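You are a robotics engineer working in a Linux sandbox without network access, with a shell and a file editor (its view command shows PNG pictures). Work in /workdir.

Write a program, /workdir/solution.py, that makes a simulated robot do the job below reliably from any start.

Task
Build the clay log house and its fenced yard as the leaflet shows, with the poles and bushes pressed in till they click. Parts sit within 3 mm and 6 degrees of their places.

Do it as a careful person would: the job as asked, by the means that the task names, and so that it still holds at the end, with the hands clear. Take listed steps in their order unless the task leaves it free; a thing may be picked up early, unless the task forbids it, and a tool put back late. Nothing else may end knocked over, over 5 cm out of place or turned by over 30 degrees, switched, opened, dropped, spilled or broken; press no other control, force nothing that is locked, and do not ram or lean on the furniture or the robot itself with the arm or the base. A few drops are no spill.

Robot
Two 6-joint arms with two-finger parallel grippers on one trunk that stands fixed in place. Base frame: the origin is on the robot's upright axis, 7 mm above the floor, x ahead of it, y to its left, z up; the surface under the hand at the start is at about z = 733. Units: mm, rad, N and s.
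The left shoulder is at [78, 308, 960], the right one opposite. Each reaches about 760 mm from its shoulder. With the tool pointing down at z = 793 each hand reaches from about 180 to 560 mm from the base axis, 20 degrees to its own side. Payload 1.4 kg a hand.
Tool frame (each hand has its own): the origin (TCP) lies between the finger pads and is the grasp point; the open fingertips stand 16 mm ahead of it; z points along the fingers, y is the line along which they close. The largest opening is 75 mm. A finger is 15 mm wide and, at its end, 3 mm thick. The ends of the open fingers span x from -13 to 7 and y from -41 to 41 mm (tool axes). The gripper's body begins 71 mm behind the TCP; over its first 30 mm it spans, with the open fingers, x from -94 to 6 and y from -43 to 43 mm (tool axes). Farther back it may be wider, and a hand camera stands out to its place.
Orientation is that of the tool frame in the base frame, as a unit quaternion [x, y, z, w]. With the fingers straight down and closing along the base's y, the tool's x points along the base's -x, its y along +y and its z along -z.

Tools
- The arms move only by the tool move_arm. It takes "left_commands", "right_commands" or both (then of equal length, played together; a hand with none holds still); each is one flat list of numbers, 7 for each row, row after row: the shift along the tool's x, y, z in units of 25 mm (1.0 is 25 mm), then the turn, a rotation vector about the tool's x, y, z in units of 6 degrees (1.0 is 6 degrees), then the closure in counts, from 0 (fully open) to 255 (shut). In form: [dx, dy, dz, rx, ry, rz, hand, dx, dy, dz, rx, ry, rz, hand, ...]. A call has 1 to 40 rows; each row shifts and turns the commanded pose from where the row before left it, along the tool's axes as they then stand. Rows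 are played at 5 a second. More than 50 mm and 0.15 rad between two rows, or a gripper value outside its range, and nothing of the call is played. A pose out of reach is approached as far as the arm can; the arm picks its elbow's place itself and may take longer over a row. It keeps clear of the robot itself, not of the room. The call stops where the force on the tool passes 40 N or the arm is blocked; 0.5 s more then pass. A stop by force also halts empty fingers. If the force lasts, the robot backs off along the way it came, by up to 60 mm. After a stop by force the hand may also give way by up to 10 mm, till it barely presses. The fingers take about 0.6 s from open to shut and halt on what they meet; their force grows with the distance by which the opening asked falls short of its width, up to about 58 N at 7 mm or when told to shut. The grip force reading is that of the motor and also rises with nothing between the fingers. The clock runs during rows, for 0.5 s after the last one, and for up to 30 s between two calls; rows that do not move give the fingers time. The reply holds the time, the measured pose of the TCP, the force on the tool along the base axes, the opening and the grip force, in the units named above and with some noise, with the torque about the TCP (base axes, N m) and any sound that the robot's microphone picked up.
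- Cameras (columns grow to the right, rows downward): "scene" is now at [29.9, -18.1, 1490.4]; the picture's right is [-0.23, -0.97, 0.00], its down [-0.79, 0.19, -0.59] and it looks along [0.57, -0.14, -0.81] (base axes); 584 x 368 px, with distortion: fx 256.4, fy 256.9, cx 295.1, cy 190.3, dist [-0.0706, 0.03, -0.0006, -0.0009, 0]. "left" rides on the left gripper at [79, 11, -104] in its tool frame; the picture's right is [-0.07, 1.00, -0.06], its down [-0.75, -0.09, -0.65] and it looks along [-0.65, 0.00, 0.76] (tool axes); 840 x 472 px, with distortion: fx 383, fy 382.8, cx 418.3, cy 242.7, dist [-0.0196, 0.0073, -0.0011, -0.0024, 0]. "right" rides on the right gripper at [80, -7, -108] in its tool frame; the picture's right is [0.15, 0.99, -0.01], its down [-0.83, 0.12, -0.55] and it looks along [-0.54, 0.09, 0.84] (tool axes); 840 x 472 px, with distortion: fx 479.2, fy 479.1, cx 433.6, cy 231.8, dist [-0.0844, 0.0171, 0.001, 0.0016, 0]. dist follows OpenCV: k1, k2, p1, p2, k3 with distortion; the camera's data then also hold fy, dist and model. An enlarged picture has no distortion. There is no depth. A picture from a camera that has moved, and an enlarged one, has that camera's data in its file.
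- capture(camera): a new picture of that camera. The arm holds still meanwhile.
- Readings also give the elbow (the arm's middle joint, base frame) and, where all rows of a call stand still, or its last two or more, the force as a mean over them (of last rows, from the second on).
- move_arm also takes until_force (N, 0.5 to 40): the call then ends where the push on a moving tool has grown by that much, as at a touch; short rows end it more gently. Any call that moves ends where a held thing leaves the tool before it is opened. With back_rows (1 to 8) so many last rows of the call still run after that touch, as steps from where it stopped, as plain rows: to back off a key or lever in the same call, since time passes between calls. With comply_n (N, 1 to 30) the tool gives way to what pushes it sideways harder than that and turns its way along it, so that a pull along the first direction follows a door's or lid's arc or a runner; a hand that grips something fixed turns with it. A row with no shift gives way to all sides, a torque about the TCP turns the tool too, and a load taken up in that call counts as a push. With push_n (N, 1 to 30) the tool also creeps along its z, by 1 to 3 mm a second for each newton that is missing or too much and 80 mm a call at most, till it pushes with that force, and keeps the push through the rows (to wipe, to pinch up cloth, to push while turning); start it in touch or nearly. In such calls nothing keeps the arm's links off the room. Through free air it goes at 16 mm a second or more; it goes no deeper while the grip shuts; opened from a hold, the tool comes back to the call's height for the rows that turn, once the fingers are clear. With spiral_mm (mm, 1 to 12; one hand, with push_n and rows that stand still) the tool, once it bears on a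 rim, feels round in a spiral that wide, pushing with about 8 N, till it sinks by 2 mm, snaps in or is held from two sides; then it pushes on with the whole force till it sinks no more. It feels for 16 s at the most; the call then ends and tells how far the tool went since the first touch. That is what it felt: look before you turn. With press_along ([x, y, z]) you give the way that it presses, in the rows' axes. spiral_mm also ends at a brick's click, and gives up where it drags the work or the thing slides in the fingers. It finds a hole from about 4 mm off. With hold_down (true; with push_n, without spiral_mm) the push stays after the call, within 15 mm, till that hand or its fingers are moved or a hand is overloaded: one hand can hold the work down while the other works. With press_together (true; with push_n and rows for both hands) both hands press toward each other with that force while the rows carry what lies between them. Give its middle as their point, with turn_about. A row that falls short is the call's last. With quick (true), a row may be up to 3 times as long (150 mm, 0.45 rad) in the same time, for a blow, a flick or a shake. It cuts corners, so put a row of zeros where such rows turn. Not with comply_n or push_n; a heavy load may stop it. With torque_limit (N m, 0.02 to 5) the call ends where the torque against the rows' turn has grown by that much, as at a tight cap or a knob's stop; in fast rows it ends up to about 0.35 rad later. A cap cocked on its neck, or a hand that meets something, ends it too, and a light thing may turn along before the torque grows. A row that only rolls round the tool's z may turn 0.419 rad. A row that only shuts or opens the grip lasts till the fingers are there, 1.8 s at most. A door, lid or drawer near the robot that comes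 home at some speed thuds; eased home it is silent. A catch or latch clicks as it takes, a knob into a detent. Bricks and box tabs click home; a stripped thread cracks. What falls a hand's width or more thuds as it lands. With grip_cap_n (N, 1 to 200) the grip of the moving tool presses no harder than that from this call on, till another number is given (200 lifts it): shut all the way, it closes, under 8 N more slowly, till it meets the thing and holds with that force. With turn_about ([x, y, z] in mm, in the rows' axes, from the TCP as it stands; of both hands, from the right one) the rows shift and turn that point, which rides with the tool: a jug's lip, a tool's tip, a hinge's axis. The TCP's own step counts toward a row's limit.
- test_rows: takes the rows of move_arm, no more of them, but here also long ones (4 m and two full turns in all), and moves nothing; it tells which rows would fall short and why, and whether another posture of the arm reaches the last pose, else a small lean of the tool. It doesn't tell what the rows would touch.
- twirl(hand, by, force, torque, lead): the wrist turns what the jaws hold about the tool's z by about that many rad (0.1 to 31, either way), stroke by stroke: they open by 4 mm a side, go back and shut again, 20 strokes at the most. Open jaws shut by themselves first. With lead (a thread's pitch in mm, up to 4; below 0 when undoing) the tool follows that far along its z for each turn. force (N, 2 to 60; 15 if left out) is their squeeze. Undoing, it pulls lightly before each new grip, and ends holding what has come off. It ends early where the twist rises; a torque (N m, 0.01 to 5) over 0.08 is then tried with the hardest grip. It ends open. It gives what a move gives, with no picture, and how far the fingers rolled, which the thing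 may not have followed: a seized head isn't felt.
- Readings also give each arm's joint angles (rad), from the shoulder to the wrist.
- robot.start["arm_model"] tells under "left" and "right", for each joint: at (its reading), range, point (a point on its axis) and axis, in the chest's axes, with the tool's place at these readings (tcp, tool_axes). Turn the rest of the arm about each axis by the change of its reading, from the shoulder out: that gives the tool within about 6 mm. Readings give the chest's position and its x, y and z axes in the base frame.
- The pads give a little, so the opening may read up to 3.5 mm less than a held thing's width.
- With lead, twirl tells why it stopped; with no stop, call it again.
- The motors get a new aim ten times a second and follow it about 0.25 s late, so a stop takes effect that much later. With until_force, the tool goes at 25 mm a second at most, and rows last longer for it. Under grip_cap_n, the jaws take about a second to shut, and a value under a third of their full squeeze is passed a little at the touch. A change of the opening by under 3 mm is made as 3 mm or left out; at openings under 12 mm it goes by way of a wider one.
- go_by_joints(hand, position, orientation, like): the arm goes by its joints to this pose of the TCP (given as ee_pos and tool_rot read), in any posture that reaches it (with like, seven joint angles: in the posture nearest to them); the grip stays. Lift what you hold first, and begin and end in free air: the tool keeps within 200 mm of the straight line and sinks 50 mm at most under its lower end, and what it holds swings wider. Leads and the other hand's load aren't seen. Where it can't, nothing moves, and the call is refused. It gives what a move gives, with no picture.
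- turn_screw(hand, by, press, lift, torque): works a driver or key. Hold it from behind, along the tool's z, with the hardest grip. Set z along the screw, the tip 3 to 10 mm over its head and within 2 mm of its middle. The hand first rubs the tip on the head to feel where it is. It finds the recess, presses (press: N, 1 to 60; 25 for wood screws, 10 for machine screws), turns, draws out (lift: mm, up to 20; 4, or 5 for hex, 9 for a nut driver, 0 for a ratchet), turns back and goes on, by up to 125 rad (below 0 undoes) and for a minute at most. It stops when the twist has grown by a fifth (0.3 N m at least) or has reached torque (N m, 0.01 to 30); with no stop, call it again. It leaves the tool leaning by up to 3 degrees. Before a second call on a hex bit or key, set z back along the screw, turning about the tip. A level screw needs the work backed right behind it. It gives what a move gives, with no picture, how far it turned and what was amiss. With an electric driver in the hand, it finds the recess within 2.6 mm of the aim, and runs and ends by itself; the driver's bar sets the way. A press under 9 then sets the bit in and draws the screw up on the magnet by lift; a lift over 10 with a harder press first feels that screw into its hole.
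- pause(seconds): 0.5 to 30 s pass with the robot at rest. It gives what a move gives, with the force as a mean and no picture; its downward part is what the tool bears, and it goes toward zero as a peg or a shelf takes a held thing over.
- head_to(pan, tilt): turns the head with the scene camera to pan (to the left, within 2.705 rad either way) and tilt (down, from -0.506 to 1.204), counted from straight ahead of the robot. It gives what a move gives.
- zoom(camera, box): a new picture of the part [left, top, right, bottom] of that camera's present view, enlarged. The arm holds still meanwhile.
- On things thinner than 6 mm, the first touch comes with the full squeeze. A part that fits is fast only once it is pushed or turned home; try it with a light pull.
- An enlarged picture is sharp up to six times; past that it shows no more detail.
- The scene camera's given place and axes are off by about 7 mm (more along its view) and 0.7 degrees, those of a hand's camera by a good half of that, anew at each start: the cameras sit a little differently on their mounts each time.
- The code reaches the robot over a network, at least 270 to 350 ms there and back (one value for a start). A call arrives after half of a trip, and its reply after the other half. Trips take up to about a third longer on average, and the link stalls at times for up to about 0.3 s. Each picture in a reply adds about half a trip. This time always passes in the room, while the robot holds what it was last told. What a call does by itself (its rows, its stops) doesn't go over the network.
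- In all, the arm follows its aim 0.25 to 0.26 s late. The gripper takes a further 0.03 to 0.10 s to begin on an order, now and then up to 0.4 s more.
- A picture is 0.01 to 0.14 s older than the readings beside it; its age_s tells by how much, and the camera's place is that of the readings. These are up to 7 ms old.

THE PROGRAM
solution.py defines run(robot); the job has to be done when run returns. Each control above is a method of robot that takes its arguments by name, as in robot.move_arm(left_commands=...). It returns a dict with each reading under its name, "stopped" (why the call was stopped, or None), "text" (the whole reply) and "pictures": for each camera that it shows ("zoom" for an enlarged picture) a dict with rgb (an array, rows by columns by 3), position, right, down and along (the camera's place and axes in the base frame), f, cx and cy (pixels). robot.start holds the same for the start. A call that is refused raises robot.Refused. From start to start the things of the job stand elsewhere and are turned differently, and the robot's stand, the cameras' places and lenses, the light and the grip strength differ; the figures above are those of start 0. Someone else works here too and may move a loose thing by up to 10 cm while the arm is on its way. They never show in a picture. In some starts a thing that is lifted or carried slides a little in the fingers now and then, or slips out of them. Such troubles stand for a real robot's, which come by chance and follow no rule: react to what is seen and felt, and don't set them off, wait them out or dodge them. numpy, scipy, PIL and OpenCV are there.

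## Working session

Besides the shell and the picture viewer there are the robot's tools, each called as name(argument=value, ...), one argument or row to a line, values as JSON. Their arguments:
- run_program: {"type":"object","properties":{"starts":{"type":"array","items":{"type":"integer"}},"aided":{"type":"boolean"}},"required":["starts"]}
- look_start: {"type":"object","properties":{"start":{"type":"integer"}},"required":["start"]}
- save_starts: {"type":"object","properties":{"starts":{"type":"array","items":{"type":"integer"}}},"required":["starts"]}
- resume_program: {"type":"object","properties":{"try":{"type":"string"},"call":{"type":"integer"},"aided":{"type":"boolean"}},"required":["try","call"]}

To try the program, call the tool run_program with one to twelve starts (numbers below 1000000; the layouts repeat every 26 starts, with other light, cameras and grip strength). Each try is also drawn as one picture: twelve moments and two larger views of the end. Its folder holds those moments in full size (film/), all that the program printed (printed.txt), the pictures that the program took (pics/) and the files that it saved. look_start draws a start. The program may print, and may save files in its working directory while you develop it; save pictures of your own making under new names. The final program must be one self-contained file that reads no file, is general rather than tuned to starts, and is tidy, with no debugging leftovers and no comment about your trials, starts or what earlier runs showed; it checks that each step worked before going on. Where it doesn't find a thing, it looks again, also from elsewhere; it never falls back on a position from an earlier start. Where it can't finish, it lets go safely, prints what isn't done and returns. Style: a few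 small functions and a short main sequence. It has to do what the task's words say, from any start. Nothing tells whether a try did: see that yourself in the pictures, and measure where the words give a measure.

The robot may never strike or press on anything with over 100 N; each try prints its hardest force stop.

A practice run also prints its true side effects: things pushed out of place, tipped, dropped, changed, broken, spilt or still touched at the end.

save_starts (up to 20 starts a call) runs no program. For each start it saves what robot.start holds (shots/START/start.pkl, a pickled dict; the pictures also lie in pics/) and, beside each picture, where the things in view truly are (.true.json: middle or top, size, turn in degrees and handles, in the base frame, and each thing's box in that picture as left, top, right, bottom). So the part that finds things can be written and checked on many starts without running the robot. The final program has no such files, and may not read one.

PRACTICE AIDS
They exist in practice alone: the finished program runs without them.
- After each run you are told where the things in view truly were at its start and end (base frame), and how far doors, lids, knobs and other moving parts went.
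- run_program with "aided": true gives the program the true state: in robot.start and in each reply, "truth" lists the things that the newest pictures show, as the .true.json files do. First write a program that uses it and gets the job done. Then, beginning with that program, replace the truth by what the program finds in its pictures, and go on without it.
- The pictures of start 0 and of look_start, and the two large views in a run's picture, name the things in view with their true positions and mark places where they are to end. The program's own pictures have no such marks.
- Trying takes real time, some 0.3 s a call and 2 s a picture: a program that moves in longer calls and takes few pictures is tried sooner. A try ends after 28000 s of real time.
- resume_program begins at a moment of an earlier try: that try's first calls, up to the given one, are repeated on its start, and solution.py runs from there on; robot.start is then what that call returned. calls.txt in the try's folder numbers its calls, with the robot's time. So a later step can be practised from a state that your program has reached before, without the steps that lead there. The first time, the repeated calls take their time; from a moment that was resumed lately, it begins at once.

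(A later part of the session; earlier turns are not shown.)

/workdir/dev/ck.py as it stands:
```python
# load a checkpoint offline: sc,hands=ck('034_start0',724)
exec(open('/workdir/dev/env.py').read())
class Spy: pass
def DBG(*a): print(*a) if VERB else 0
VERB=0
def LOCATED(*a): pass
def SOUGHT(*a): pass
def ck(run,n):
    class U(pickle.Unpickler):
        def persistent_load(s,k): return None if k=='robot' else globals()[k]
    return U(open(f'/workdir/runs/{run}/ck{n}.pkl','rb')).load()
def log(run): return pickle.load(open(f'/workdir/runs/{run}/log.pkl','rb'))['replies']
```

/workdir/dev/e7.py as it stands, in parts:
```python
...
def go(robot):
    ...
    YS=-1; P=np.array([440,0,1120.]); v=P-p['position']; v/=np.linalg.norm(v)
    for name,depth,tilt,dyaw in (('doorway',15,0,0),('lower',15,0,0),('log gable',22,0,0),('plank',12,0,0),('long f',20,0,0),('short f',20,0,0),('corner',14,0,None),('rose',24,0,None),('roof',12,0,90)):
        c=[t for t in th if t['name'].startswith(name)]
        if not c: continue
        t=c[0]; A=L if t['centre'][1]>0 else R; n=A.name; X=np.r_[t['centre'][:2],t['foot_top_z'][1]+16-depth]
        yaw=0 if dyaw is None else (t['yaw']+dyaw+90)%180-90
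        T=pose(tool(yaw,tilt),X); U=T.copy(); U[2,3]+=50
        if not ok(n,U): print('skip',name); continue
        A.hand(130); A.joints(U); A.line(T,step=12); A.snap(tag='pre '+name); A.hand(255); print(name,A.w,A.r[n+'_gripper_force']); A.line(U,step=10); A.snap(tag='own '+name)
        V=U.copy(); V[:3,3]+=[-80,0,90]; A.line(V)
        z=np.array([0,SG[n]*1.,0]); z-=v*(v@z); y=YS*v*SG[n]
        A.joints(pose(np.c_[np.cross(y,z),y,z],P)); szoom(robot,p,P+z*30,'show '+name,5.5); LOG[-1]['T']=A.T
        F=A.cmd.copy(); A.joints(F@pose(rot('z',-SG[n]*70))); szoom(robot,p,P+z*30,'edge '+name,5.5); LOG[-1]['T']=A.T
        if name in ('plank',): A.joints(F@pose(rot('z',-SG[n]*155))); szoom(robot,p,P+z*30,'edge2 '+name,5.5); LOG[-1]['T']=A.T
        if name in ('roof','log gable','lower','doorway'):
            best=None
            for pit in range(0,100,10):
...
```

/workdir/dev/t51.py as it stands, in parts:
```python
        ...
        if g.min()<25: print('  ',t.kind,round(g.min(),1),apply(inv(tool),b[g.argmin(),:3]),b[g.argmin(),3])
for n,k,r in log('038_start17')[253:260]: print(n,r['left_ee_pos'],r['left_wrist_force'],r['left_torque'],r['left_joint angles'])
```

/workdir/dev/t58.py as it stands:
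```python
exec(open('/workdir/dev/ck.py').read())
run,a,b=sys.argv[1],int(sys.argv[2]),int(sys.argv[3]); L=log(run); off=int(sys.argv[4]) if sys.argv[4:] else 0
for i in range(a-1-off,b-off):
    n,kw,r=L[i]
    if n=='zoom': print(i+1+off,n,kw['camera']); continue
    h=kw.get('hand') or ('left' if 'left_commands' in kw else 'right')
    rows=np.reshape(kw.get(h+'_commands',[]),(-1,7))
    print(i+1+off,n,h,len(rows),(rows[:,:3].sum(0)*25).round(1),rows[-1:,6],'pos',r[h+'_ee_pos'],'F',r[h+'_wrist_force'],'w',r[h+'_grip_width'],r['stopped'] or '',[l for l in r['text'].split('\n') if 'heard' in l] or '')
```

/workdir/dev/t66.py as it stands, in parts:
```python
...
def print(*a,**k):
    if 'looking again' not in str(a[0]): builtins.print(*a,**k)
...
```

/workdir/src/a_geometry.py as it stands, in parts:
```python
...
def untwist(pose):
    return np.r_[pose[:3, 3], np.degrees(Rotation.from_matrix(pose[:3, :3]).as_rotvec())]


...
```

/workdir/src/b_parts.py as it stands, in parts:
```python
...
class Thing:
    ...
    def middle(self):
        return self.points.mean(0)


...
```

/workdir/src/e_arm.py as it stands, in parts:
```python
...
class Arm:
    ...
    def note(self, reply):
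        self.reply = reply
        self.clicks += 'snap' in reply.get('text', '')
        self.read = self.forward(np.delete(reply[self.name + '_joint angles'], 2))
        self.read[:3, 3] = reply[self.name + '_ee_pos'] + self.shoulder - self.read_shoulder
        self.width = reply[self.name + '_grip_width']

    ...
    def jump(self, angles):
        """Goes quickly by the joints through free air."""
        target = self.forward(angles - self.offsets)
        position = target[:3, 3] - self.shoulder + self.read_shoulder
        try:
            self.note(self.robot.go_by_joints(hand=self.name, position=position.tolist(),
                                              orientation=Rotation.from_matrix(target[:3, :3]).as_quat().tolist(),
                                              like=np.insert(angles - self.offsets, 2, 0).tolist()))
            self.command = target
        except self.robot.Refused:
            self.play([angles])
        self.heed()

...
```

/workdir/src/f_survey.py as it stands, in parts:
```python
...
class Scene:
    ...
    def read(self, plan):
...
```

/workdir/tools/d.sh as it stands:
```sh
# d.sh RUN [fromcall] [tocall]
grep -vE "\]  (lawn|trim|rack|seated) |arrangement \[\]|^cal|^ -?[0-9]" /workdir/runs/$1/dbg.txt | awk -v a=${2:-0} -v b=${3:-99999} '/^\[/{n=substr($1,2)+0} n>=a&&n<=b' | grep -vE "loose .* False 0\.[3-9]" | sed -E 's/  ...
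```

run_program(
  starts=[156,157,158,160,161,162,163,164,166,168,169,170],
)

```text
start 156: the program ran to its end; ended at 1377 s after 901 calls; force stops 0; side effects: none; picture: runs/060_start156/film.png
truly, at the start (base frame, mm): log house lawn middle [484.0, -78.0, 783.0], turned -102.0 degrees; lower side wall middle [561.0, -435.0, 767.0], turned -91.0 degrees; lower side wall middle [446.0, -298.0, 767.0], turned -91.0 degrees; doorway wall middle [464.0, 363.0, 762.0], turned 7.0 degrees; plain end wall middle [504.0, -299.0, 767.0], turned -91.0 degrees; window wall middle [445.0, -434.0, 763.0], turned -91.0 degrees; window wall middle [562.0, -299.0, 763.0], turned -91.0 degrees; log gable middle [387.0, -433.0, 781.0], turned -89.0 degrees; log gable middle [388.0, -297.0, 781.0], turned 89.0 degrees; plank door middle [520.0, 302.0, 766.0], turned -93.0 degrees; ridge beam middle [212.0, -451.0, 749.0], turned -20.0 degrees; roof half middle [451.0, 119.0, 789.0], turned -102.0 degrees; roof half middle [468.0, 266.0, 789.0], turned -97.0 degrees; long fence middle [511.0, 109.0, 769.0], turned -93.0 degrees; long fence middle [516.0, 214.0, 769.0], turned -93.0 degrees; short fence middle [565.0, 89.0, 769.0], turned -93.0 degrees
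truly, at the end (base frame, mm): log house lawn middle [353.0, 4.0, 783.0], turned -119.0 degrees; lower side wall middle [366.0, -51.0, 780.0], turned -29.0 degrees; lower side wall middle [407.0, 23.0, 780.0], turned 151.0 degrees; doorway wall middle [357.0, 2.0, 780.0], turned 60.0 degrees; log gable middle [358.0, 3.0, 830.0], turned 61.0 degrees; plank door middle [358.0, 3.0, 771.0], turned 61.0 degrees; roof half middle [409.0, -27.0, 851.0], turned 60.0 degrees; roof half middle [364.0, -1.0, 851.0], turned -120.0 degrees; long fence middle [303.0, -61.0, 774.0], turned -29.0 degrees; long fence middle [383.0, 82.0, 774.0], turned 151.0 degrees; short fence middle [299.0, 84.0, 774.0], turned 61.0 degrees; short fence middle [257.0, 9.0, 774.0], turned -119.0 degrees; corner pole middle [387.0, -108.0, 789.0], turned -82.0 degrees; corner pole middle [467.0, 35.0, 789.0], turned -100.0 degrees; rose bush middle [291.0, -9.0, 769.0], turned -163.0 degrees; rose bush middle [332.0, 64.0, 769.0], turned -119.0 degrees
the racks are not back in their places; looking again
real s 1950 cpu 193

start 157: the program ran to its end; ended at 1532 s after 974 calls; force stops 0; side effects: none; picture: runs/060_start157/film.png
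truly, at the start (base frame, mm): log house lawn middle [525.0, 14.0, 779.0], turned -92.0 degrees; lower side wall middle [490.0, 249.0, 763.0], turned -84.0 degrees; lower side wall middle [477.0, 384.0, 763.0], turned -84.0 degrees; doorway wall middle [420.0, 370.0, 763.0], turned 95.0 degrees; plain end wall middle [433.0, 243.0, 763.0], turned 96.0 degrees; window wall middle [375.0, 237.0, 758.0], turned -84.0 degrees; window wall middle [361.0, 372.0, 758.0], turned 96.0 degrees; log gable middle [535.0, 390.0, 776.0], turned 96.0 degrees; log gable middle [548.0, 254.0, 776.0], turned 96.0 degrees; plank door middle [540.0, -409.0, 762.0], turned 95.0 degrees; ridge beam middle [460.0, -409.0, 758.0], turned -118.0 degrees; roof half middle [575.0, -225.0, 784.0], turned 86.0 degrees; roof half middle [635.0, -370.0, 778.0], turned 157.0 degrees; long fence middle [523.0, -217.0, 765.0], turned 95.0 degrees; long fence middle [532.0, -321.0, 765.0], turned 95.0 degrees; short fence middle [467.0, -204.0, 765.0], turned 95.0 degrees
truly, at the end (base frame, mm): log house lawn middle [363.0, -12.0, 779.0], turned -86.0 degrees; lower side wall middle [403.0, -51.0, 776.0], turned -176.0 degrees; lower side wall middle [397.0, 33.0, 776.0], turned 4.0 degrees; doorway wall middle [367.0, -11.0, 776.0], turned 94.0 degrees; plain end wall middle [433.0, -7.0, 776.0], turned -86.0 degrees; window wall middle [404.0, -52.0, 807.0], turned 4.0 degrees; window wall middle [398.0, 33.0, 807.0], turned -176.0 degrees; log gable middle [368.0, -12.0, 825.0], turned 94.0 degrees; log gable middle [434.0, -7.0, 825.0], turned 94.0 degrees; plank door middle [367.0, -11.0, 767.0], turned -86.0 degrees; ridge beam middle [401.0, -9.0, 855.0], turned -176.0 degrees;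 roof half middle [425.0, -8.0, 846.0], turned 94.0 degrees; roof half middle [375.0, -11.0, 846.0], turned -86.0 degrees; long fence middle [356.0, -94.0, 770.0], turned 4.0 degrees; long fence middle [346.0, 69.0, 770.0], turned 4.0 degrees; short fence middle [274.0, 25.0, 770.0], turned -86.0 degrees
the roof half is not where it was; looking again
the roof half has not stayed in its place; looking again
the roof half has not stayed in its place; looking again
real s 2349 cpu 374

start 158: the program ran to its end; ended at 1666 s after 1098 calls; force stops 0; side effects: none; picture: runs/060_start158/film.png
truly, at the start (base frame, mm): log house lawn middle [560.0, -7.0, 785.0], turned -8.0 degrees; lower side wall middle [486.0, 395.0, 769.0], turned 93.0 degrees; lower side wall middle [602.0, 401.0, 769.0], turned -87.0 degrees; doorway wall middle [551.0, 262.0, 769.0], turned 93.0 degrees; plain end wall middle [544.0, 398.0, 769.0], turned 93.0 degrees; window wall middle [493.0, 259.0, 765.0], turned -87.0 degrees; window wall middle [609.0, 265.0, 765.0], turned 93.0 degrees; log gable middle [660.0, 404.0, 783.0], turned 93.0 degrees; log gable middle [667.0, 268.0, 783.0], turned 93.0 degrees; plank door middle [478.0, -384.0, 768.0], turned 73.0 degrees; ridge beam middle [353.0, -251.0, 760.0], turned 145.0 degrees; roof half middle [616.0, -205.0, 784.0], turned 86.0 degrees; roof half middle [534.0, -363.0, 791.0], turned 64.0 degrees; long fence middle [535.0, -200.0, 772.0], turned 73.0 degrees; long fence middle [504.0, -300.0, 772.0], turned 73.0 degrees; short fence middle [488.0, -167.0, 772.0], turned 73.0 degrees
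truly, at the end (base frame, mm): log house lawn middle [373.0, 79.0, 785.0], turned -9.0 degrees; lower side wall middle [337.0, 123.0, 782.0], turned -99.0 degrees; lower side wall middle [421.0, 110.0, 782.0], turned 81.0 degrees; doorway wall middle [373.0, 85.0, 782.0], turned 171.0 degrees; plain end wall middle [384.0, 150.0, 782.0], turned 171.0 degrees; window wall middle [337.0, 123.0, 814.0], turned -99.0 degrees; window wall middle [421.0, 110.0, 814.0], turned 81.0 degrees; log gable middle [373.0, 84.0, 832.0], turned -9.0 degrees; log gable middle [385.0, 149.0, 832.0], turned -9.0 degrees; ridge beam middle [379.0, 115.0, 861.0], turned -100.0 degrees; roof half middle [383.0, 142.0, 853.0], turned 170.0 degrees; roof half middle [374.0, 91.0, 853.0], turned -10.0 degrees; long fence middle [452.0, 54.0, 777.0], turned 81.0 degrees; long fence middle [290.0, 81.0, 777.0], turned 81.0 degrees; short fence middle [401.0, -13.0, 777.0], turned -9.0 degrees; short fence middle [317.0, 1.0, 777.0], turned 171.0 degrees
the lawn has moved; looking again
the beam has not stayed in its place; looking again
real s 2399 cpu 249

start 160: the program ran to its end; ended at 1402 s after 924 calls; force stops 0; side effects: none; picture: runs/060_start160/film.png
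truly, at the start (base frame, mm): log house lawn middle [540.0, 164.0, 774.0], turned 174.0 degrees; lower side wall middle [624.0, -200.0, 758.0], turned -92.0 degrees; lower side wall middle [511.0, -61.0, 758.0], turned -92.0 degrees; doorway wall middle [377.0, 403.0, 753.0], turned 88.0 degrees; plain end wall middle [569.0, -62.0, 758.0], turned -92.0 degrees; window wall middle [508.0, -197.0, 753.0], turned -92.0 degrees; window wall middle [627.0, -64.0, 753.0], turned -92.0 degrees; log gable middle [450.0, -195.0, 772.0], turned -92.0 degrees; log gable middle [453.0, -59.0, 772.0], turned -92.0 degrees; plank door middle [502.0, 554.0, 757.0], turned -95.0 degrees; ridge beam middle [297.0, -61.0, 740.0], turned -8.0 degrees; roof half middle [421.0, 384.0, 780.0], turned -97.0 degrees; roof half middle [433.0, 521.0, 780.0], turned -95.0 degrees; long fence middle [486.0, 362.0, 760.0], turned -95.0 degrees; long fence middle [495.0, 467.0, 760.0], turned -95.0 degrees; short fence middle [538.0, 341.0, 760.0], turned -95.0 degrees
truly, at the end (base frame, mm): log house lawn middle [345.0, 92.0, 774.0], turned -174.0 degrees; lower side wall middle [307.0, 49.0, 771.0], turned -85.0 degrees; doorway wall middle [346.0, 87.0, 771.0], turned 5.0 degrees; plain end wall middle [351.0, 21.0, 771.0], turned -174.0 degrees; window wall middle [390.0, 57.0, 802.0], turned -84.0 degrees; window wall middle [306.0, 50.0, 802.0], turned -84.0 degrees; plank door middle [345.0, 87.0, 762.0], turned -174.0 degrees; ridge beam middle [348.0, 54.0, 850.0], turned -85.0 degrees; roof half middle [350.0, 29.0, 841.0], turned 5.0 degrees; roof half middle [346.0, 79.0, 841.0], turned -175.0 degrees; long fence middle [425.0, 112.0, 765.0], turned -85.0 degrees; long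 fence middle [262.0, 95.0, 765.0], turned 96.0 degrees; short fence middle [294.0, 173.0, 765.0], turned 6.0 degrees; short fence middle [379.0, 181.0, 765.0], turned -174.0 degrees; corner pole middle [434.0, 16.0, 779.0], turned -58.0 degrees; corner pole middle [271.0, 0.0, 779.0], turned 69.0 degrees
the racks are not back in their places; looking again
real s 2105 cpu 202

start 161: the program ran to its end; ended at 1452 s after 935 calls; force stops 0; side effects: none; picture: runs/060_start161/film.png
truly, at the start (base frame, mm): log house lawn middle [516.0, -64.0, 784.0], turned 178.0 degrees; lower side wall middle [387.0, 367.0, 763.0], turned 89.0 degrees; lower side wall middle [554.0, 180.0, 768.0], turned -87.0 degrees; doorway wall middle [496.0, 177.0, 768.0], turned -87.0 degrees; plain end wall middle [488.0, 313.0, 768.0], turned -87.0 degrees; window wall middle [546.0, 316.0, 763.0], turned 93.0 degrees; window wall middle [438.0, 173.0, 763.0], turned -87.0 degrees; log gable middle [604.0, 320.0, 781.0], turned 93.0 degrees; log gable middle [612.0, 184.0, 781.0], turned 93.0 degrees; plank door middle [538.0, -440.0, 767.0], turned 90.0 degrees; ridge beam middle [484.0, -410.0, 761.0], turned 90.0 degrees; roof half middle [610.0, -257.0, 789.0], turned 85.0 degrees; roof half middle [585.0, -405.0, 789.0], turned 87.0 degrees; long fence middle [537.0, -247.0, 770.0], turned 90.0 degrees; long fence middle [537.0, -352.0, 770.0], turned 90.0 degrees; short fence middle [482.0, -230.0, 770.0], turned 90.0 degrees
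truly, at the end (base frame, mm): log house lawn middle [358.0, -23.0, 784.0], turned 177.0 degrees; lower side wall middle [397.0, -63.0, 780.0], turned 87.0 degrees; lower side wall middle [313.0, -57.0, 780.0], turned -94.0 degrees; doorway wall middle [357.0, -27.0, 780.0], turned -3.0 degrees; plain end wall middle [353.0, -94.0, 780.0], turned -4.0 degrees; window wall middle [398.0, -63.0, 812.0], turned 87.0 degrees; window wall middle [313.0, -58.0, 812.0], turned -93.0 degrees; log gable middle [357.0, -27.0, 830.0], turned 177.0 degrees; ridge beam middle [355.0, -62.0, 860.0], turned 87.0 degrees; roof half middle [354.0, -86.0, 851.0], turned -3.0 degrees; roof half middle [356.0, -34.0, 851.0], turned 177.0 degrees; long fence middle [276.0, -6.0, 775.0], turned -93.0 degrees; long fence middle [441.0, -15.0, 775.0], turned -93.0 degrees; short fence middle [320.0, 66.0, 775.0], turned 176.0 degrees; short fence middle [406.0, 60.0, 775.0], turned 176.0 degrees; corner pole middle [271.0, -101.0, 789.0], turned -31.0 degrees
real s 2096 cpu 257

start 162: the program ran to its end; ended at 1391 s after 921 calls; force stops 0; side effects: none; picture: runs/060_start162/film.png
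truly, at the start (base frame, mm): log house lawn middle [536.0, 69.0, 786.0], turned 80.0 degrees; lower side wall middle [428.0, 439.0, 770.0], turned 94.0 degrees; lower side wall middle [439.0, 303.0, 770.0], turned 94.0 degrees; doorway wall middle [485.0, 455.0, 770.0], turned 96.0 degrees; plain end wall middle [497.0, 308.0, 770.0], turned 94.0 degrees; window wall middle [544.0, 448.0, 766.0], turned 94.0 degrees; window wall middle [554.0, 312.0, 766.0], turned 94.0 degrees; log gable middle [602.0, 452.0, 784.0], turned 94.0 degrees; log gable middle [612.0, 317.0, 784.0], turned 94.0 degrees; plank door middle [572.0, -351.0, 769.0], turned 91.0 degrees; ridge beam middle [326.0, -303.0, 752.0], turned -54.0 degrees; roof half middle [613.0, -138.0, 785.0], turned -87.0 degrees; roof half middle [656.0, -322.0, 792.0], turned -124.0 degrees; long fence middle [569.0, -158.0, 773.0], turned 91.0 degrees; long fence middle [571.0, -263.0, 773.0], turned 91.0 degrees; short fence middle [515.0, -142.0, 773.0], turned 91.0 degrees
truly, at the end (base frame, mm): log house lawn middle [358.0, 66.0, 786.0], turned 88.0 degrees; lower side wall middle [319.0, 25.0, 783.0], turned -2.0 degrees; lower side wall middle [321.0, 109.0, 783.0], turned 178.0 degrees; doorway wall middle [353.0, 66.0, 783.0], turned -92.0 degrees; plain end wall middle [287.0, 69.0, 783.0], turned -92.0 degrees; window wall middle [322.0, 109.0, 815.0], turned 178.0 degrees; window wall middle [319.0, 25.0, 815.0], turned 178.0 degrees; log gable middle [287.0, 68.0, 833.0], turned 88.0 degrees; plank door middle [353.0, 66.0, 774.0], turned -92.0 degrees; roof half middle [294.0, 68.0, 854.0], turned -92.0 degrees; roof half middle [345.0, 66.0, 854.0], turned 88.0 degrees; long fence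 middle [373.0, 147.0, 778.0], turned -2.0 degrees; long fence middle [367.0, -17.0, 778.0], turned -2.0 degrees; short fence middle [446.0, 105.0, 778.0], turned 88.0 degrees; short fence middle [442.0, 19.0, 778.0], turned -92.0 degrees; corner pole middle [277.0, 151.0, 792.0], turned 92.0 degrees
real s 2025 cpu 167

start 163: the program ran to its end; ended at 1320 s after 913 calls; force stops 0; side effects: none; picture: runs/060_start163/film.png
truly, at the start (base frame, mm): log house lawn middle [510.0, -95.0, 772.0], turned -99.0 degrees; lower side wall middle [458.0, 260.0, 756.0], turned 96.0 degrees; lower side wall middle [472.0, 125.0, 756.0], turned 96.0 degrees; doorway wall middle [516.0, 267.0, 756.0], turned 96.0 degrees; plain end wall middle [530.0, 131.0, 756.0], turned 96.0 degrees; window wall middle [573.0, 273.0, 751.0], turned 96.0 degrees; window wall middle [588.0, 137.0, 751.0], turned 96.0 degrees; log gable middle [631.0, 279.0, 770.0], turned 96.0 degrees; log gable middle [645.0, 143.0, 770.0], turned 96.0 degrees; plank door middle [412.0, -506.0, 755.0], turned 80.0 degrees; ridge beam middle [290.0, -439.0, 751.0], turned -80.0 degrees; roof half middle [497.0, -363.0, 778.0], turned 93.0 degrees; roof half middle [508.0, -530.0, 771.0], turned 152.0 degrees; long fence middle [445.0, -316.0, 758.0], turned 80.0 degrees; long fence middle [427.0, -419.0, 758.0], turned 80.0 degrees; short fence middle [394.0, -290.0, 758.0], turned 80.0 degrees
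truly, at the end (base frame, mm): log house lawn middle [362.0, -33.0, 772.0], turned -96.0 degrees; lower side wall middle [395.0, -79.0, 769.0], turned 173.0 degrees; lower side wall middle [404.0, 6.0, 769.0], turned 174.0 degrees; doorway wall middle [366.0, -33.0, 769.0], turned 84.0 degrees; plain end wall middle [432.0, -40.0, 769.0], turned 84.0 degrees; window wall middle [405.0, 5.0, 800.0], turned 174.0 degrees; window wall middle [394.0, -79.0, 800.0], turned 174.0 degrees; log gable middle [366.0, -34.0, 818.0], turned 84.0 degrees; log gable middle [433.0, -41.0, 818.0], turned 84.0 degrees; plank door middle [366.0, -33.0, 760.0], turned -96.0 degrees; roof half middle [425.0, -40.0, 839.0], turned 84.0 degrees; roof half middle [373.0, -34.0, 839.0], turned -96.0 degrees; long fence middle [341.0, -113.0, 763.0], turned 174.0 degrees; long fence middle [359.0, 50.0, 763.0], turned -6.0 degrees; short fence middle [281.0, 20.0, 763.0], turned -96.0 degrees; short fence middle [271.0, -66.0, 763.0], turned 84.0 degrees
real s 1837 cpu 169

start 164: the program ran to its end; ended at 1269 s after 868 calls; force stops 0; side effects: none; picture: runs/060_start164/film.png
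truly, at the start (base frame, mm): log house lawn middle [571.0, -3.0, 788.0], turned -96.0 degrees; lower side wall middle [674.0, 334.0, 772.0], turned 69.0 degrees; lower side wall middle [517.0, 249.0, 772.0], turned 69.0 degrees; doorway wall middle [620.0, 355.0, 772.0], turned 69.0 degrees; plain end wall middle [571.0, 228.0, 772.0], turned 69.0 degrees; window wall middle [566.0, 376.0, 768.0], turned 69.0 degrees; window wall middle [626.0, 207.0, 768.0], turned 69.0 degrees; log gable middle [728.0, 314.0, 786.0], turned -111.0 degrees; log gable middle [680.0, 187.0, 786.0], turned 69.0 degrees; plank door middle [472.0, -433.0, 771.0], turned 76.0 degrees; ridge beam middle [380.0, -397.0, 767.0], turned 97.0 degrees; roof half middle [608.0, -247.0, 787.0], turned 53.0 degrees; roof half middle [540.0, -394.0, 794.0], turned 87.0 degrees; long fence middle [519.0, -245.0, 775.0], turned 76.0 degrees; long fence middle [494.0, -347.0, 775.0], turned 76.0 degrees; short fence middle [471.0, -216.0, 775.0], turned 76.0 degrees
truly, at the end (base frame, mm): log house lawn middle [351.0, -30.0, 788.0], turned -91.0 degrees; lower side wall middle [387.0, -73.0, 785.0], turned -1.0 degrees; lower side wall middle [389.0, 12.0, 785.0], turned -1.0 degrees; doorway wall middle [355.0, -30.0, 785.0], turned -91.0 degrees; plain end wall middle [421.0, -31.0, 785.0], turned -91.0 degrees; window wall middle [388.0, -72.0, 817.0], turned -1.0 degrees; window wall middle [389.0, 12.0, 817.0], turned -1.0 degrees; log gable middle [422.0, -31.0, 835.0], turned 89.0 degrees; log gable middle [356.0, -30.0, 835.0], turned 89.0 degrees; plank door middle [355.0, -30.0, 776.0], turned -91.0 degrees; ridge beam middle [388.0, -30.0, 865.0], turned 180.0 degrees; roof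 half middle [414.0, -30.0, 856.0], turned 90.0 degrees; roof half middle [364.0, -30.0, 856.0], turned -91.0 degrees; long fence middle [341.0, 53.0, 780.0], turned -1.0 degrees; long fence middle [337.0, -111.0, 780.0], turned -1.0 degrees; short fence middle [264.0, -71.0, 780.0], turned 89.0 degrees
real s 1810 cpu 173

start 166: the program ran to its end; ended at 1669 s after 1011 calls; force stops 0; side effects: none; picture: runs/060_start166/film.png
truly, at the start (base frame, mm): log house lawn middle [527.0, -43.0, 784.0], turned -77.0 degrees; lower side wall middle [618.0, -392.0, 768.0], turned 94.0 degrees; lower side wall middle [606.0, -257.0, 768.0], turned -86.0 degrees; doorway wall middle [554.0, -396.0, 768.0], turned 93.0 degrees; plain end wall middle [548.0, -260.0, 768.0], turned 94.0 degrees; window wall middle [499.0, -400.0, 763.0], turned -86.0 degrees; window wall middle [396.0, 279.0, 758.0], turned -94.0 degrees; log gable middle [441.0, -403.0, 781.0], turned -86.0 degrees; log gable middle [432.0, -267.0, 781.0], turned -86.0 degrees; plank door middle [520.0, 362.0, 767.0], turned -91.0 degrees; ridge beam middle [609.0, 340.0, 762.0], turned -23.0 degrees; roof half middle [447.0, 173.0, 789.0], turned -94.0 degrees; roof half middle [627.0, -397.0, 782.0], turned 2.0 degrees; long fence middle [516.0, 169.0, 770.0], turned 89.0 degrees; long fence middle [518.0, 274.0, 770.0], turned -91.0 degrees; short fence middle [570.0, 151.0, 770.0], turned -91.0 degrees
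truly, at the end (base frame, mm): log house lawn middle [366.0, 11.0, 784.0], turned -90.0 degrees; lower side wall middle [403.0, -32.0, 780.0], turned 180.0 degrees; lower side wall middle [404.0, 53.0, 780.0], turned 0.0 degrees; doorway wall middle [370.0, 11.0, 781.0], turned -90.0 degrees; plain end wall middle [436.0, 10.0, 780.0], turned 90.0 degrees; window wall middle [404.0, -32.0, 812.0], turned 0.0 degrees; window wall middle [404.0, 53.0, 812.0], turned 180.0 degrees; log gable middle [371.0, 11.0, 830.0], turned -90.0 degrees; plank door middle [371.0, 11.0, 772.0], turned 90.0 degrees; ridge beam middle [404.0, 11.0, 860.0], turned -1.0 degrees; roof half middle [428.0, 10.0, 851.0], turned 89.0 degrees; roof half middle [378.0, 11.0, 851.0], turned -91.0 degrees; long fence middle [354.0, -71.0, 775.0], turned 180.0 degrees; long fence middle [354.0, 93.0, 775.0], turned -1.0 degrees; short fence middle [280.0, -32.0, 775.0], turned 90.0 degrees; short fence middle [280.0, 55.0, 775.0], turned 90.0 degrees
the fingers miss the lower side wall; looking again
the lower side wall is not where it was; looking again
the lower side wall is not where it was; looking again
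the lower side wall cannot be laid aside
the fingers miss the roof half; looking again
real s 2491 cpu 522

start 168: the program ran to its end; ended at 1349 s after 897 calls; force stops 0; side effects: none; picture: runs/060_start168/film.png
truly, at the start (base frame, mm): log house lawn middle [561.0, 60.0, 778.0], turned 169.0 degrees; lower side wall middle [460.0, 432.0, 762.0], turned 80.0 degrees; lower side wall middle [437.0, 298.0, 762.0], turned 80.0 degrees; doorway wall middle [517.0, 423.0, 762.0], turned 80.0 degrees; plain end wall middle [494.0, 289.0, 762.0], turned 80.0 degrees; window wall middle [574.0, 413.0, 758.0], turned 80.0 degrees; window wall middle [551.0, 279.0, 758.0], turned 80.0 degrees; log gable middle [631.0, 403.0, 776.0], turned 80.0 degrees; log gable middle [608.0, 269.0, 776.0], turned 80.0 degrees; plank door middle [579.0, -364.0, 761.0], turned 96.0 degrees; ridge beam middle [522.0, -339.0, 756.0], turned 96.0 degrees; roof half middle [635.0, -180.0, 784.0], turned 97.0 degrees; roof half middle [630.0, -337.0, 782.0], turned 96.0 degrees; long fence middle [560.0, -172.0, 765.0], turned 96.0 degrees; long fence middle [570.0, -276.0, 765.0], turned 96.0 degrees; short fence middle [504.0, -160.0, 765.0], turned 96.0 degrees
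truly, at the end (base frame, mm): log house lawn middle [371.0, -32.0, 778.0], turned 169.0 degrees; lower side wall middle [323.0, -61.0, 775.0], turned -100.0 degrees; lower side wall middle [405.0, -77.0, 775.0], turned -100.0 degrees; doorway wall middle [370.0, -36.0, 775.0], turned -11.0 degrees; plain end wall middle [358.0, -102.0, 775.0], turned 169.0 degrees; window wall middle [323.0, -61.0, 807.0], turned -101.0 degrees; window wall middle [406.0, -77.0, 807.0], turned -100.0 degrees; log gable middle [358.0, -102.0, 825.0], turned -11.0 degrees; log gable middle [371.0, -37.0, 825.0], turned 169.0 degrees; ridge beam middle [364.0, -71.0, 854.0], turned -101.0 degrees; roof half middle [360.0, -95.0, 846.0], turned -11.0 degrees; roof half middle [370.0, -43.0, 846.0], turned 169.0 degrees; long fence middle [454.0, -35.0, 770.0], turned -101.0 degrees; long fence middle [293.0, -5.0, 770.0], turned 79.0 degrees; short fence middle [345.0, 60.0, 770.0], turned 169.0 degrees; short fence middle [430.0, 44.0, 770.0], turned 169.0 degrees
real s 1917 cpu 173

start 169: the program ran to its end; ended at 1666 s after 915 calls; force stops 0; side effects: none; picture: runs/060_start169/film.png
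truly, at the start (base frame, mm): log house lawn middle [543.0, -115.0, 769.0], turned -130.0 degrees; lower side wall middle [651.0, 220.0, 753.0], turned 60.0 degrees; lower side wall middle [581.0, 103.0, 753.0], turned 59.0 degrees; doorway wall middle [531.0, 133.0, 753.0], turned -121.0 degrees; plain end wall middle [602.0, 250.0, 753.0], turned -121.0 degrees; window wall middle [552.0, 280.0, 749.0], turned -121.0 degrees; window wall middle [482.0, 163.0, 749.0], turned 59.0 degrees; log gable middle [701.0, 190.0, 767.0], turned 59.0 degrees; log gable middle [631.0, 73.0, 767.0], turned 59.0 degrees; plank door middle [423.0, -511.0, 752.0], turned 77.0 degrees; ridge beam middle [332.0, -319.0, 748.0], turned 78.0 degrees; roof half middle [546.0, -348.0, 775.0], turned 74.0 degrees; roof half middle [527.0, -485.0, 768.0], turned 176.0 degrees; long fence middle [467.0, -323.0, 756.0], turned 77.0 degrees; long fence middle [443.0, -425.0, 756.0], turned 77.0 degrees; short fence middle [419.0, -294.0, 756.0], turned 77.0 degrees
truly, at the end (base frame, mm): log house lawn middle [314.0, 16.0, 769.0], turned -132.0 degrees; lower side wall middle [371.0, 22.0, 766.0], turned -42.0 degrees; lower side wall middle [314.0, -40.0, 766.0], turned -43.0 degrees; doorway wall middle [318.0, 13.0, 766.0], turned 48.0 degrees; plain end wall middle [367.0, -30.0, 766.0], turned 48.0 degrees; window wall middle [315.0, -40.0, 798.0], turned 139.0 degrees; window wall middle [371.0, 22.0, 798.0], turned -43.0 degrees; log gable middle [318.0, 13.0, 816.0], turned -132.0 degrees; log gable middle [700.0, 69.0, 736.0], turned 79.0 degrees; ridge beam middle [332.0, -320.0, 749.0], turned 79.0 degrees; roof half middle [545.0, -167.0, 762.0], turned 150.0 degrees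; roof half middle [281.0, -595.0, 762.0], turned 180.0 degrees; long fence middle [361.0, 85.0, 761.0], turned 138.0 degrees; long fence middle [251.0, -36.0, 761.0], turned 138.0 degrees; short fence middle [280.0, 105.0, 761.0], turned -132.0 degrees; short fence middle [222.0, 42.0, 761.0], turned 48.0 degrees
stopped (left hand): the held thing left the tool; the commanded pose is now the measured one; looking again
no gable can be brought to its place; looking again
no gable can be brought to its place; looking again
no gable can be brought to its place; looking again
the yard rack cannot be dragged; looking again
no gable can be brought to its place; looking again
no gable can be brought to its place; looking again
no gable can be brought to its place; looking again
no gable can be brought to its place; looking again
no gable can be brought to its place; looking again
no gable can be brought to its place; looking again
Not built: gable, beam, roof half, roof half
real s 2517 cpu 686

start 170: the program ran to its end; ended at 1382 s after 924 calls; force stops 0; side effects: none; picture: runs/060_start170/film.png
truly, at the start (base frame, mm): log house lawn middle [566.0, -15.0, 775.0], turned -108.0 degrees; lower side wall middle [499.0, -255.0, 759.0], turned 86.0 degrees; lower side wall middle [490.0, -391.0, 759.0], turned 86.0 degrees; doorway wall middle [557.0, -259.0, 759.0], turned 86.0 degrees; plain end wall middle [548.0, -395.0, 759.0], turned 86.0 degrees; window wall middle [615.0, -263.0, 755.0], turned 86.0 degrees; window wall middle [606.0, -399.0, 755.0], turned 86.0 degrees; log gable middle [673.0, -267.0, 773.0], turned 86.0 degrees; log gable middle [663.0, -403.0, 773.0], turned 86.0 degrees; plank door middle [512.0,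 175.0, 758.0], turned 91.0 degrees; ridge beam middle [420.0, -270.0, 741.0], turned -42.0 degrees; roof half middle [575.0, 362.0, 781.0], turned -77.0 degrees; roof half middle [567.0, 220.0, 781.0], turned -90.0 degrees; long fence middle [509.0, 368.0, 761.0], turned 91.0 degrees; long fence middle [510.0, 263.0, 761.0], turned 91.0 degrees; short fence middle [454.0, 384.0, 761.0], turned 91.0 degrees
truly, at the end (base frame, mm): log house lawn middle [357.0, 13.0, 775.0], turned -113.0 degrees; lower side wall middle [408.0, 37.0, 772.0], turned -23.0 degrees; lower side wall middle [376.0, -40.0, 772.0], turned 158.0 degrees; doorway wall middle [362.0, 11.0, 772.0], turned 67.0 degrees; plain end wall middle [423.0, -14.0, 772.0], turned 67.0 degrees; window wall middle [409.0, 37.0, 803.0], turned -23.0 degrees; window wall middle [376.0, -40.0, 803.0], turned -23.0 degrees; log gable middle [423.0, -14.0, 822.0], turned 67.0 degrees; log gable middle [362.0, 11.0, 822.0], turned 67.0 degrees; plank door middle [361.0, 12.0, 763.0], turned -113.0 degrees; ridge beam middle [391.0, -1.0, 851.0], turned 157.0 degrees; roof half middle [369.0, 8.0, 842.0], turned -113.0 degrees; roof half middle [416.0, -11.0, 842.0], turned 67.0 degrees; long fence middle [377.0, 94.0, 766.0], turned -23.0 degrees; long fence middle [315.0, -58.0, 766.0], turned -23.0 degrees; short fence middle [261.0, 7.0, 766.0], turned -113.0 degrees
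the bush has slid too far in the fingers; looking again
real s 1850 cpu 190
```

```bash
cd /workdir; W=160 bash tools/d.sh 060_start169 | grep -v "^ckpt" | awk '/===== gable/{n++} n>=2' | head -70; ls runs/060_start169/s*.jpg runs/060_start169/ck*| tr '\n' ' ' | sed 's#runs/060_start169/##g'
```

```text
[676] ===== gable
[676] TROUBLE Stuck('no gable can be brought to its place') next_move < <lambda> < fetch < place_part | 
[682] sought #52 gable 0.65 [668 79.5 737.6 75.2 62.1 63 ] 
[697] surveyed; missing [] wall [466 -13.5]
[697] arrangement [('lawn', array([-26., 27.]))]
[697] ===== drag lawn [-26.1 27.3] left plain end wall [-26.1 27.3]
[705] gripped [-1 0.3 -1.4 0.1 -0 -0 ] 9.8
[708] hauled [-26.1 27.3] [-29 29.6 -1.2 0.8 0.5 0.6] [4.1, -5.4, -0.5]
[728] loose roof half False 0.28 [536.8 -481.1 766.6]
[728] loose gable True 0.65 [697.6 71.1 738.7]
[728] surveyed; missing [] wall [466 -13.5]
[728] TROUBLE Stuck('no gable can be brought to its place') next_move < <lambda> < fetch < place_part | 
[732] sought #53 gable 0.61 [667.8 78.7 736.8 74.7 61.8 63.8] 
[747] loose roof half False 0.27 [536.5 -480.7 767.1]
[747] surveyed; missing [] wall [466 -13.5]
[747] TROUBLE Stuck('no gable can be brought to its place') next_move < <lambda> < fetch < place_part | 
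[751] sought #54 gable 0.52 [670.6 78.4 735.1 75.2 61.8 62.3] 
[766] loose roof half False 0.27 [536.9 -481.1 766.6]
[766] surveyed; missing [] wall [466 -13.5]
[766] arrangement [('yard rack', array([-30, 20]))]
[766] ===== aside roof half
[770] located #55 roof half 0.55 [-0.2 -1.7 -0.7 -0.8 0.1 0.2] 0.55 0.55 0.55 0.55 
[770] located #56 roof half 0.11 [1.5 1.4 -2.6 0 -1.5 1.2] 0.10 0.11 0.11 0.11 
[774] gripped [-0.3 -0.2 -0.6 0.2 0.1 -0 ] 11.0
[782] ===== aside roof half
[786] located #57 roof half 0.39 [-4.2 3.5 -4.4 2.3 -0.5 0.5] 0.33 0.38 0.37 0.42 
[786] located #58 roof half 0.28 [3.6 -4.5 -1 -3 2.7 0.2] 0.09 0.29 0.09 0.09 
[792] gripped [-1.5 0.3 -1.2 0.1 0.3 -0 ] 11.3
[800] TROUBLE Stuck('the yard rack cannot be dragged') best_pull < drag < bring_near | 
[805] sought #59 roof half 0.47 [282.5 -595.5 730.3 2.6 -0.3 90.6] 
[820] loose gable True 0.65 [697.6 71.1 738.6]
[820] surveyed; missing [] wall [466 -13.5]
[820] TROUBLE Stuck('no gable can be brought to its place') next_move < <lambda> < fetch < place_part | 
[824] sought #60 gable 0.62 [667.1 78.8 738 75.3 62.4 63.3] 
[839] surveyed; missing [] wall [466 -13.5]
[839] TROUBLE Stuck('no gable can be brought to its place') next_move < <lambda> < fetch < place_part | 
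[843] sought #61 gable 0.64 [668.2 78.6 736.6 74.9 62 63.3] 
[858] surveyed; missing [] wall [466 -13.5]
[858] TROUBLE Stuck('no gable can be brought to its place') next_move < <lambda> < fetch < place_part | 
[862] sought #62 gable 0.69 [670.6 79.6 734.8 74.4 61.1 61.8] 
[877] surveyed; missing [] wall [466 -13.5]
[877] TROUBLE Stuck('no gable can be brought to its place') next_move < <lambda> < fetch < place_part | 
[881] sought #63 gable 0.63 [669.1 78.9 736.1 74.7 61.8 63.2] 
[896] surveyed; missing [] wall [466 -13.5]
[896] TROUBLE Stuck('no gable can be brought to its place') next_move < <lambda> < fetch < place_part | 
[900] sought #64 gable 0.52 [670.1 78.7 735.4 75.7 62 62.5] 
[915] surveyed; missing [] wall [466 -13.5]
[915] TROUBLE Stuck('no gable can be brought to its place') next_move < <lambda> < fetch < place_part | 
ck148.pkl ck176.pkl ck206.pkl ck234.pkl ck274.pkl ck302.pkl ck330.pkl ck359.pkl ck394.pkl ck425.pkl ck458.pkl ck486.pkl ck510.pkl ck534.pkl ck568.pkl ck599.pkl ck612.pkl ck64.pkl ck676.pkl ck728.pkl ck747.pkl ck800.pkl ck820.pkl ck839.pkl ck858.pkl ck877.pkl ck896.pkl ck915.pkl s148.jpg s637.jpg s64.jpg s697.jpg s728.jpg s747.jpg s766.jpg s820.jpg s839.jpg s858.jpg s877.jpg s896.jpg s915.jpg 
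```

View /workdir/runs/060_start169/film.png

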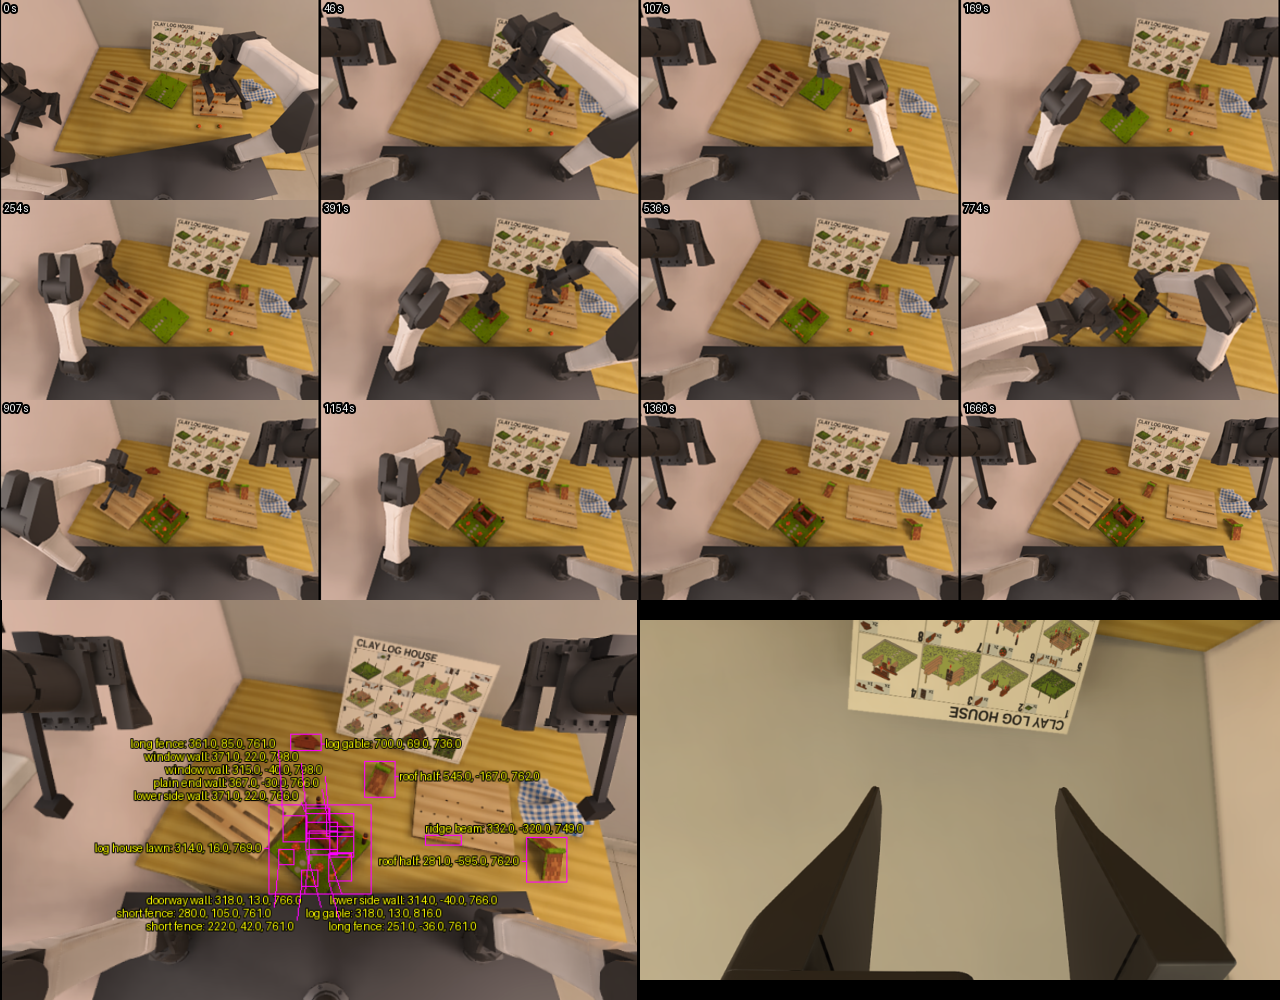

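```bash
cd /workdir && W=160 bash tools/d.sh 060_start169 599 650 | grep -v "^ckpt" | head -20; python3 dev/t58.py 060_start169 600 613 | cut -c1-200; python3 - <<'E'
exec(open('/workdir/dev/ck.py').read())
for n in (599,612,676,915):
    sc,h=ck('060_start169',n); print(n,[(p.kind,untwist(p.pose).round(),p.middle.round()) for p in sc.parts if p.kind=='gable'],sc.height, sc.latest and sc.latest.kind,[a.shoulder.round() for a in h])
E
```

```text
[599] located #45 window wall 0.58 [-0 0.3 0.1 -0.5 -0.3 0.3] 0.58 0.57 0.58 0.58 
[599] SEAT window wall 
[599] ===== gable
[606] located #46 gable 0.69 [-1.2 3.3 -1 0.4 -0.5 0.1] 0.70 0.70 0.70 0.70 
[610] gripped [0.1 0.1 -0.7 0 -0.1 0.1] 9.8
[611] fetched gable left 0.12
[612] TROUBLE Trouble('stopped (left hand): the held thing left the tool; the commanded pose is now the measured one') heed < jump < travel < insert < _dropping
[622] sought #47 gable 0.48 [671.3 77.8 734.6 76 62 60.1] 
[637] surveyed; missing [] wall [466 -13.5]
[641] located #48 gable 0.7 [-0.8 2.5 -2.1 0.1 -0.5 -0.2] 0.71 0.71 0.71 0.71 
[647] gripped [0.7 0.2 1.1 -0 -0.3 0.2] 10.1
[648] fetched gable left 0.62
600 go_by_joints right 0 [0. 0. 0.] [] pos [326.1, -296.2, 1186.7] F [-1.1, 0.8, -4.3] w 74.9  
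601 go_by_joints left 0 [0. 0. 0.] [] pos [324.9, -49.5, 1026.4] F [0.0, 1.9, -2.5] w 74.4  
602 go_by_joints left 0 [0. 0. 0.] [] pos [453.1, 148.4, 1032.9] F [-7.6, 2.9, -6.2] w 74.4  
603 go_by_joints left 0 [0. 0. 0.] [] pos [458.0, 145.4, 852.2] F [0.1, -0.3, 1.6] w 74.4  
604 zoom left
605 go_by_joints left 0 [0. 0. 0.] [] pos [490.8, 123.2, 845.4] F [-8.4, 2.7, -0.7] w 74.4  
606 zoom left
607 go_by_joints left 0 [0. 0. 0.] [] pos [497.0, 134.0, 845.4] F [4.6, -1.9, 0.7] w 74.4  
608 move_arm left 4 [ 0.9 -0.8 29.6] [163.] pos [491.7, 132.8, 819.6] F [1.3, -0.9, 2.8] w 26.6  
609 move_arm left 3 [ 6.9  0.1 27. ] [163.] pos [492.4, 131.6, 791.9] F [0.1, -0.5, 1.0] w 26.6  
610 move_arm left 1 [0. 0. 0.] [255.] pos [492.0, 132.0, 790.4] F [-1.2, 1.0, 0.5] w 9.8  
611 move_arm left 7 [ -9.5   2.7 -73.4] [255.] pos [490.1, 134.0, 843.0] F [-2.2, 1.4, -3.3] w 9.8  
612 go_by_joints left 0 [0. 0. 0.] [] pos [549.2, 110.5, 954.2] F [-7.2, 2.3, -3.4] w 0.0 stopped (left hand): the held thing left the tool; the commanded pose is now the measured one ['heard: thud']
613 pause right 0 [0. 0. 0.] [] pos [325.9, -295.4, 1186.7] F [-0.8, -0.1, 0.3] w 74.9  
599 [('gable', array([496., 132., 735.,   0.,   0.,  57.]), array([495., 132., 762.])), ('gable', array([571., 245., 735.,   0.,   0.,  56.]), array([570., 245., 762.]))] 729.727655177777 window wall [array([ 59., 301., 959.]), array([  61., -298.,  961.])]
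612 [('gable', array([571., 245., 735.,   0.,   0.,  56.]), array([570., 245., 762.]))] 729.727655177777 gable [array([ 59., 301., 959.]), array([  61., -298.,  961.])]
676 [('gable', array([671.,  78., 735.,  76.,  62.,  60.]), array([698.,  71., 734.]))] 729.727655177777 gable [array([ 59., 301., 959.]), array([  61., -298.,  961.])]
915 [('gable', array([670.,  79., 735.,  76.,  62.,  62.]), array([697.,  73., 735.]))] 729.727655177777 gable [array([ 59., 301., 959.]), array([  61., -298.,  961.])]
```

```bash
cd /workdir && python3 - <<'E'
exec(open('/workdir/dev/ck.py').read())
L=log('060_start169')
for i in (610,611,647,648,649,650,651):
    n,kw,r=L[i]; print(i+1,n,np.round(kw.get('position',[]),0),np.round(kw.get('like',[]),2),'->',r.get('left_ee_pos'),r.get('left_joint angles'),r.get('time_s'))
# heights of carried parts
import collections
H=[];S=[]
for d in sorted(glob.glob('runs/060*')+glob.glob('runs/057*')):
    L=log(d[5:]); prev=None
    for n,kw,r in L:
        if n=='go_by_joints' and prev:
            h=kw['hand']
            if prev[h+'_gripper_force']>20 and prev[h+'_grip_width']>3:
                H.append(kw['position'][2]); S.append((norm(np.subtract(kw['position'],prev[h+'_ee_pos'])),abs(np.subtract(kw['like'],prev[h+'_joint angles'])).max(),r['time_s']-prev['time_s']))
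        if r.get('stopped') and 'left the tool' in r['stopped']: h='left' if 'left hand' in r['stopped'] else 'right'; print(d,n,prev[h+'_ee_pos'],r[h+'_ee_pos'],np.round(kw.get('position',[])),'thud' in r['text'])
        if 'time_s' in r and 'left_ee_pos' in r: prev=r
print(len(H),np.histogram(H,range(750,1300,50)))
E
```

```text
611 move_arm [] [] -> [490.1, 134.0, 843.0] [0.41, 0.859, 0.0, 1.131, 1.215, 1.429, -1.749] 894.0
612 go_by_joints [552. 107. 970.] [ 0.41  0.94  0.    0.51  1.48  1.43 -1.75] -> [549.2, 110.5, 954.2] [0.407, 0.904, 0.0, 0.628, 1.417, 1.429, -1.749] 895.6
648 move_arm [] [] -> [561.2, 236.8, 843.0] [0.164, 0.995, 0.0, 0.883, 1.136, 1.92, 1.114] 985.7
649 go_by_joints [561. 237. 902.] [0.16 1.02 0.   0.59 1.4  1.92 1.11] -> [560.1, 236.9, 902.8] [0.164, 1.014, 0.0, 0.606, 1.393, 1.918, 1.114] 986.9
650 go_by_joints [350.  -8. 889.] [ 0.79  0.63  0.    1.34  1.17  1.24 -1.53] -> [350.7, -6.0, 891.4] [0.784, 0.613, 0.0, 1.353, 1.162, 1.248, -1.522] 989.1
651 zoom [] [] -> None None None
652 go_by_joints [ 342. -234. 1004.] [-0.02  0.06  0.    1.71  1.4   0.88 -1.54] -> [350.6, -5.9, 891.1] [0.784, 0.614, 0.0, 1.353, 1.162, 1.248, -1.522] 991.7
runs/057_start130 go_by_joints [469.3, 208.1, 869.5] [469.7, 207.8, 961.5] [470. 208. 968.] True
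runs/057_start133 move_arm [343.8, -378.8, 775.7] [343.2, -377.4, 823.7] [] False
runs/057_start134 move_arm [426.0, 386.4, 813.8] [424.9, 385.6, 864.1] [] False
runs/060_start169 go_by_joints [490.1, 134.0, 843.0] [549.2, 110.5, 954.2] [552. 107. 970.] True
2449 (array([  3, 764, 888, 684,  99,   9,   0,   0,   1,   1]), array([ 750,  800,  850,  900,  950, 1000, 1050, 1100, 1150, 1200, 1250]))
```

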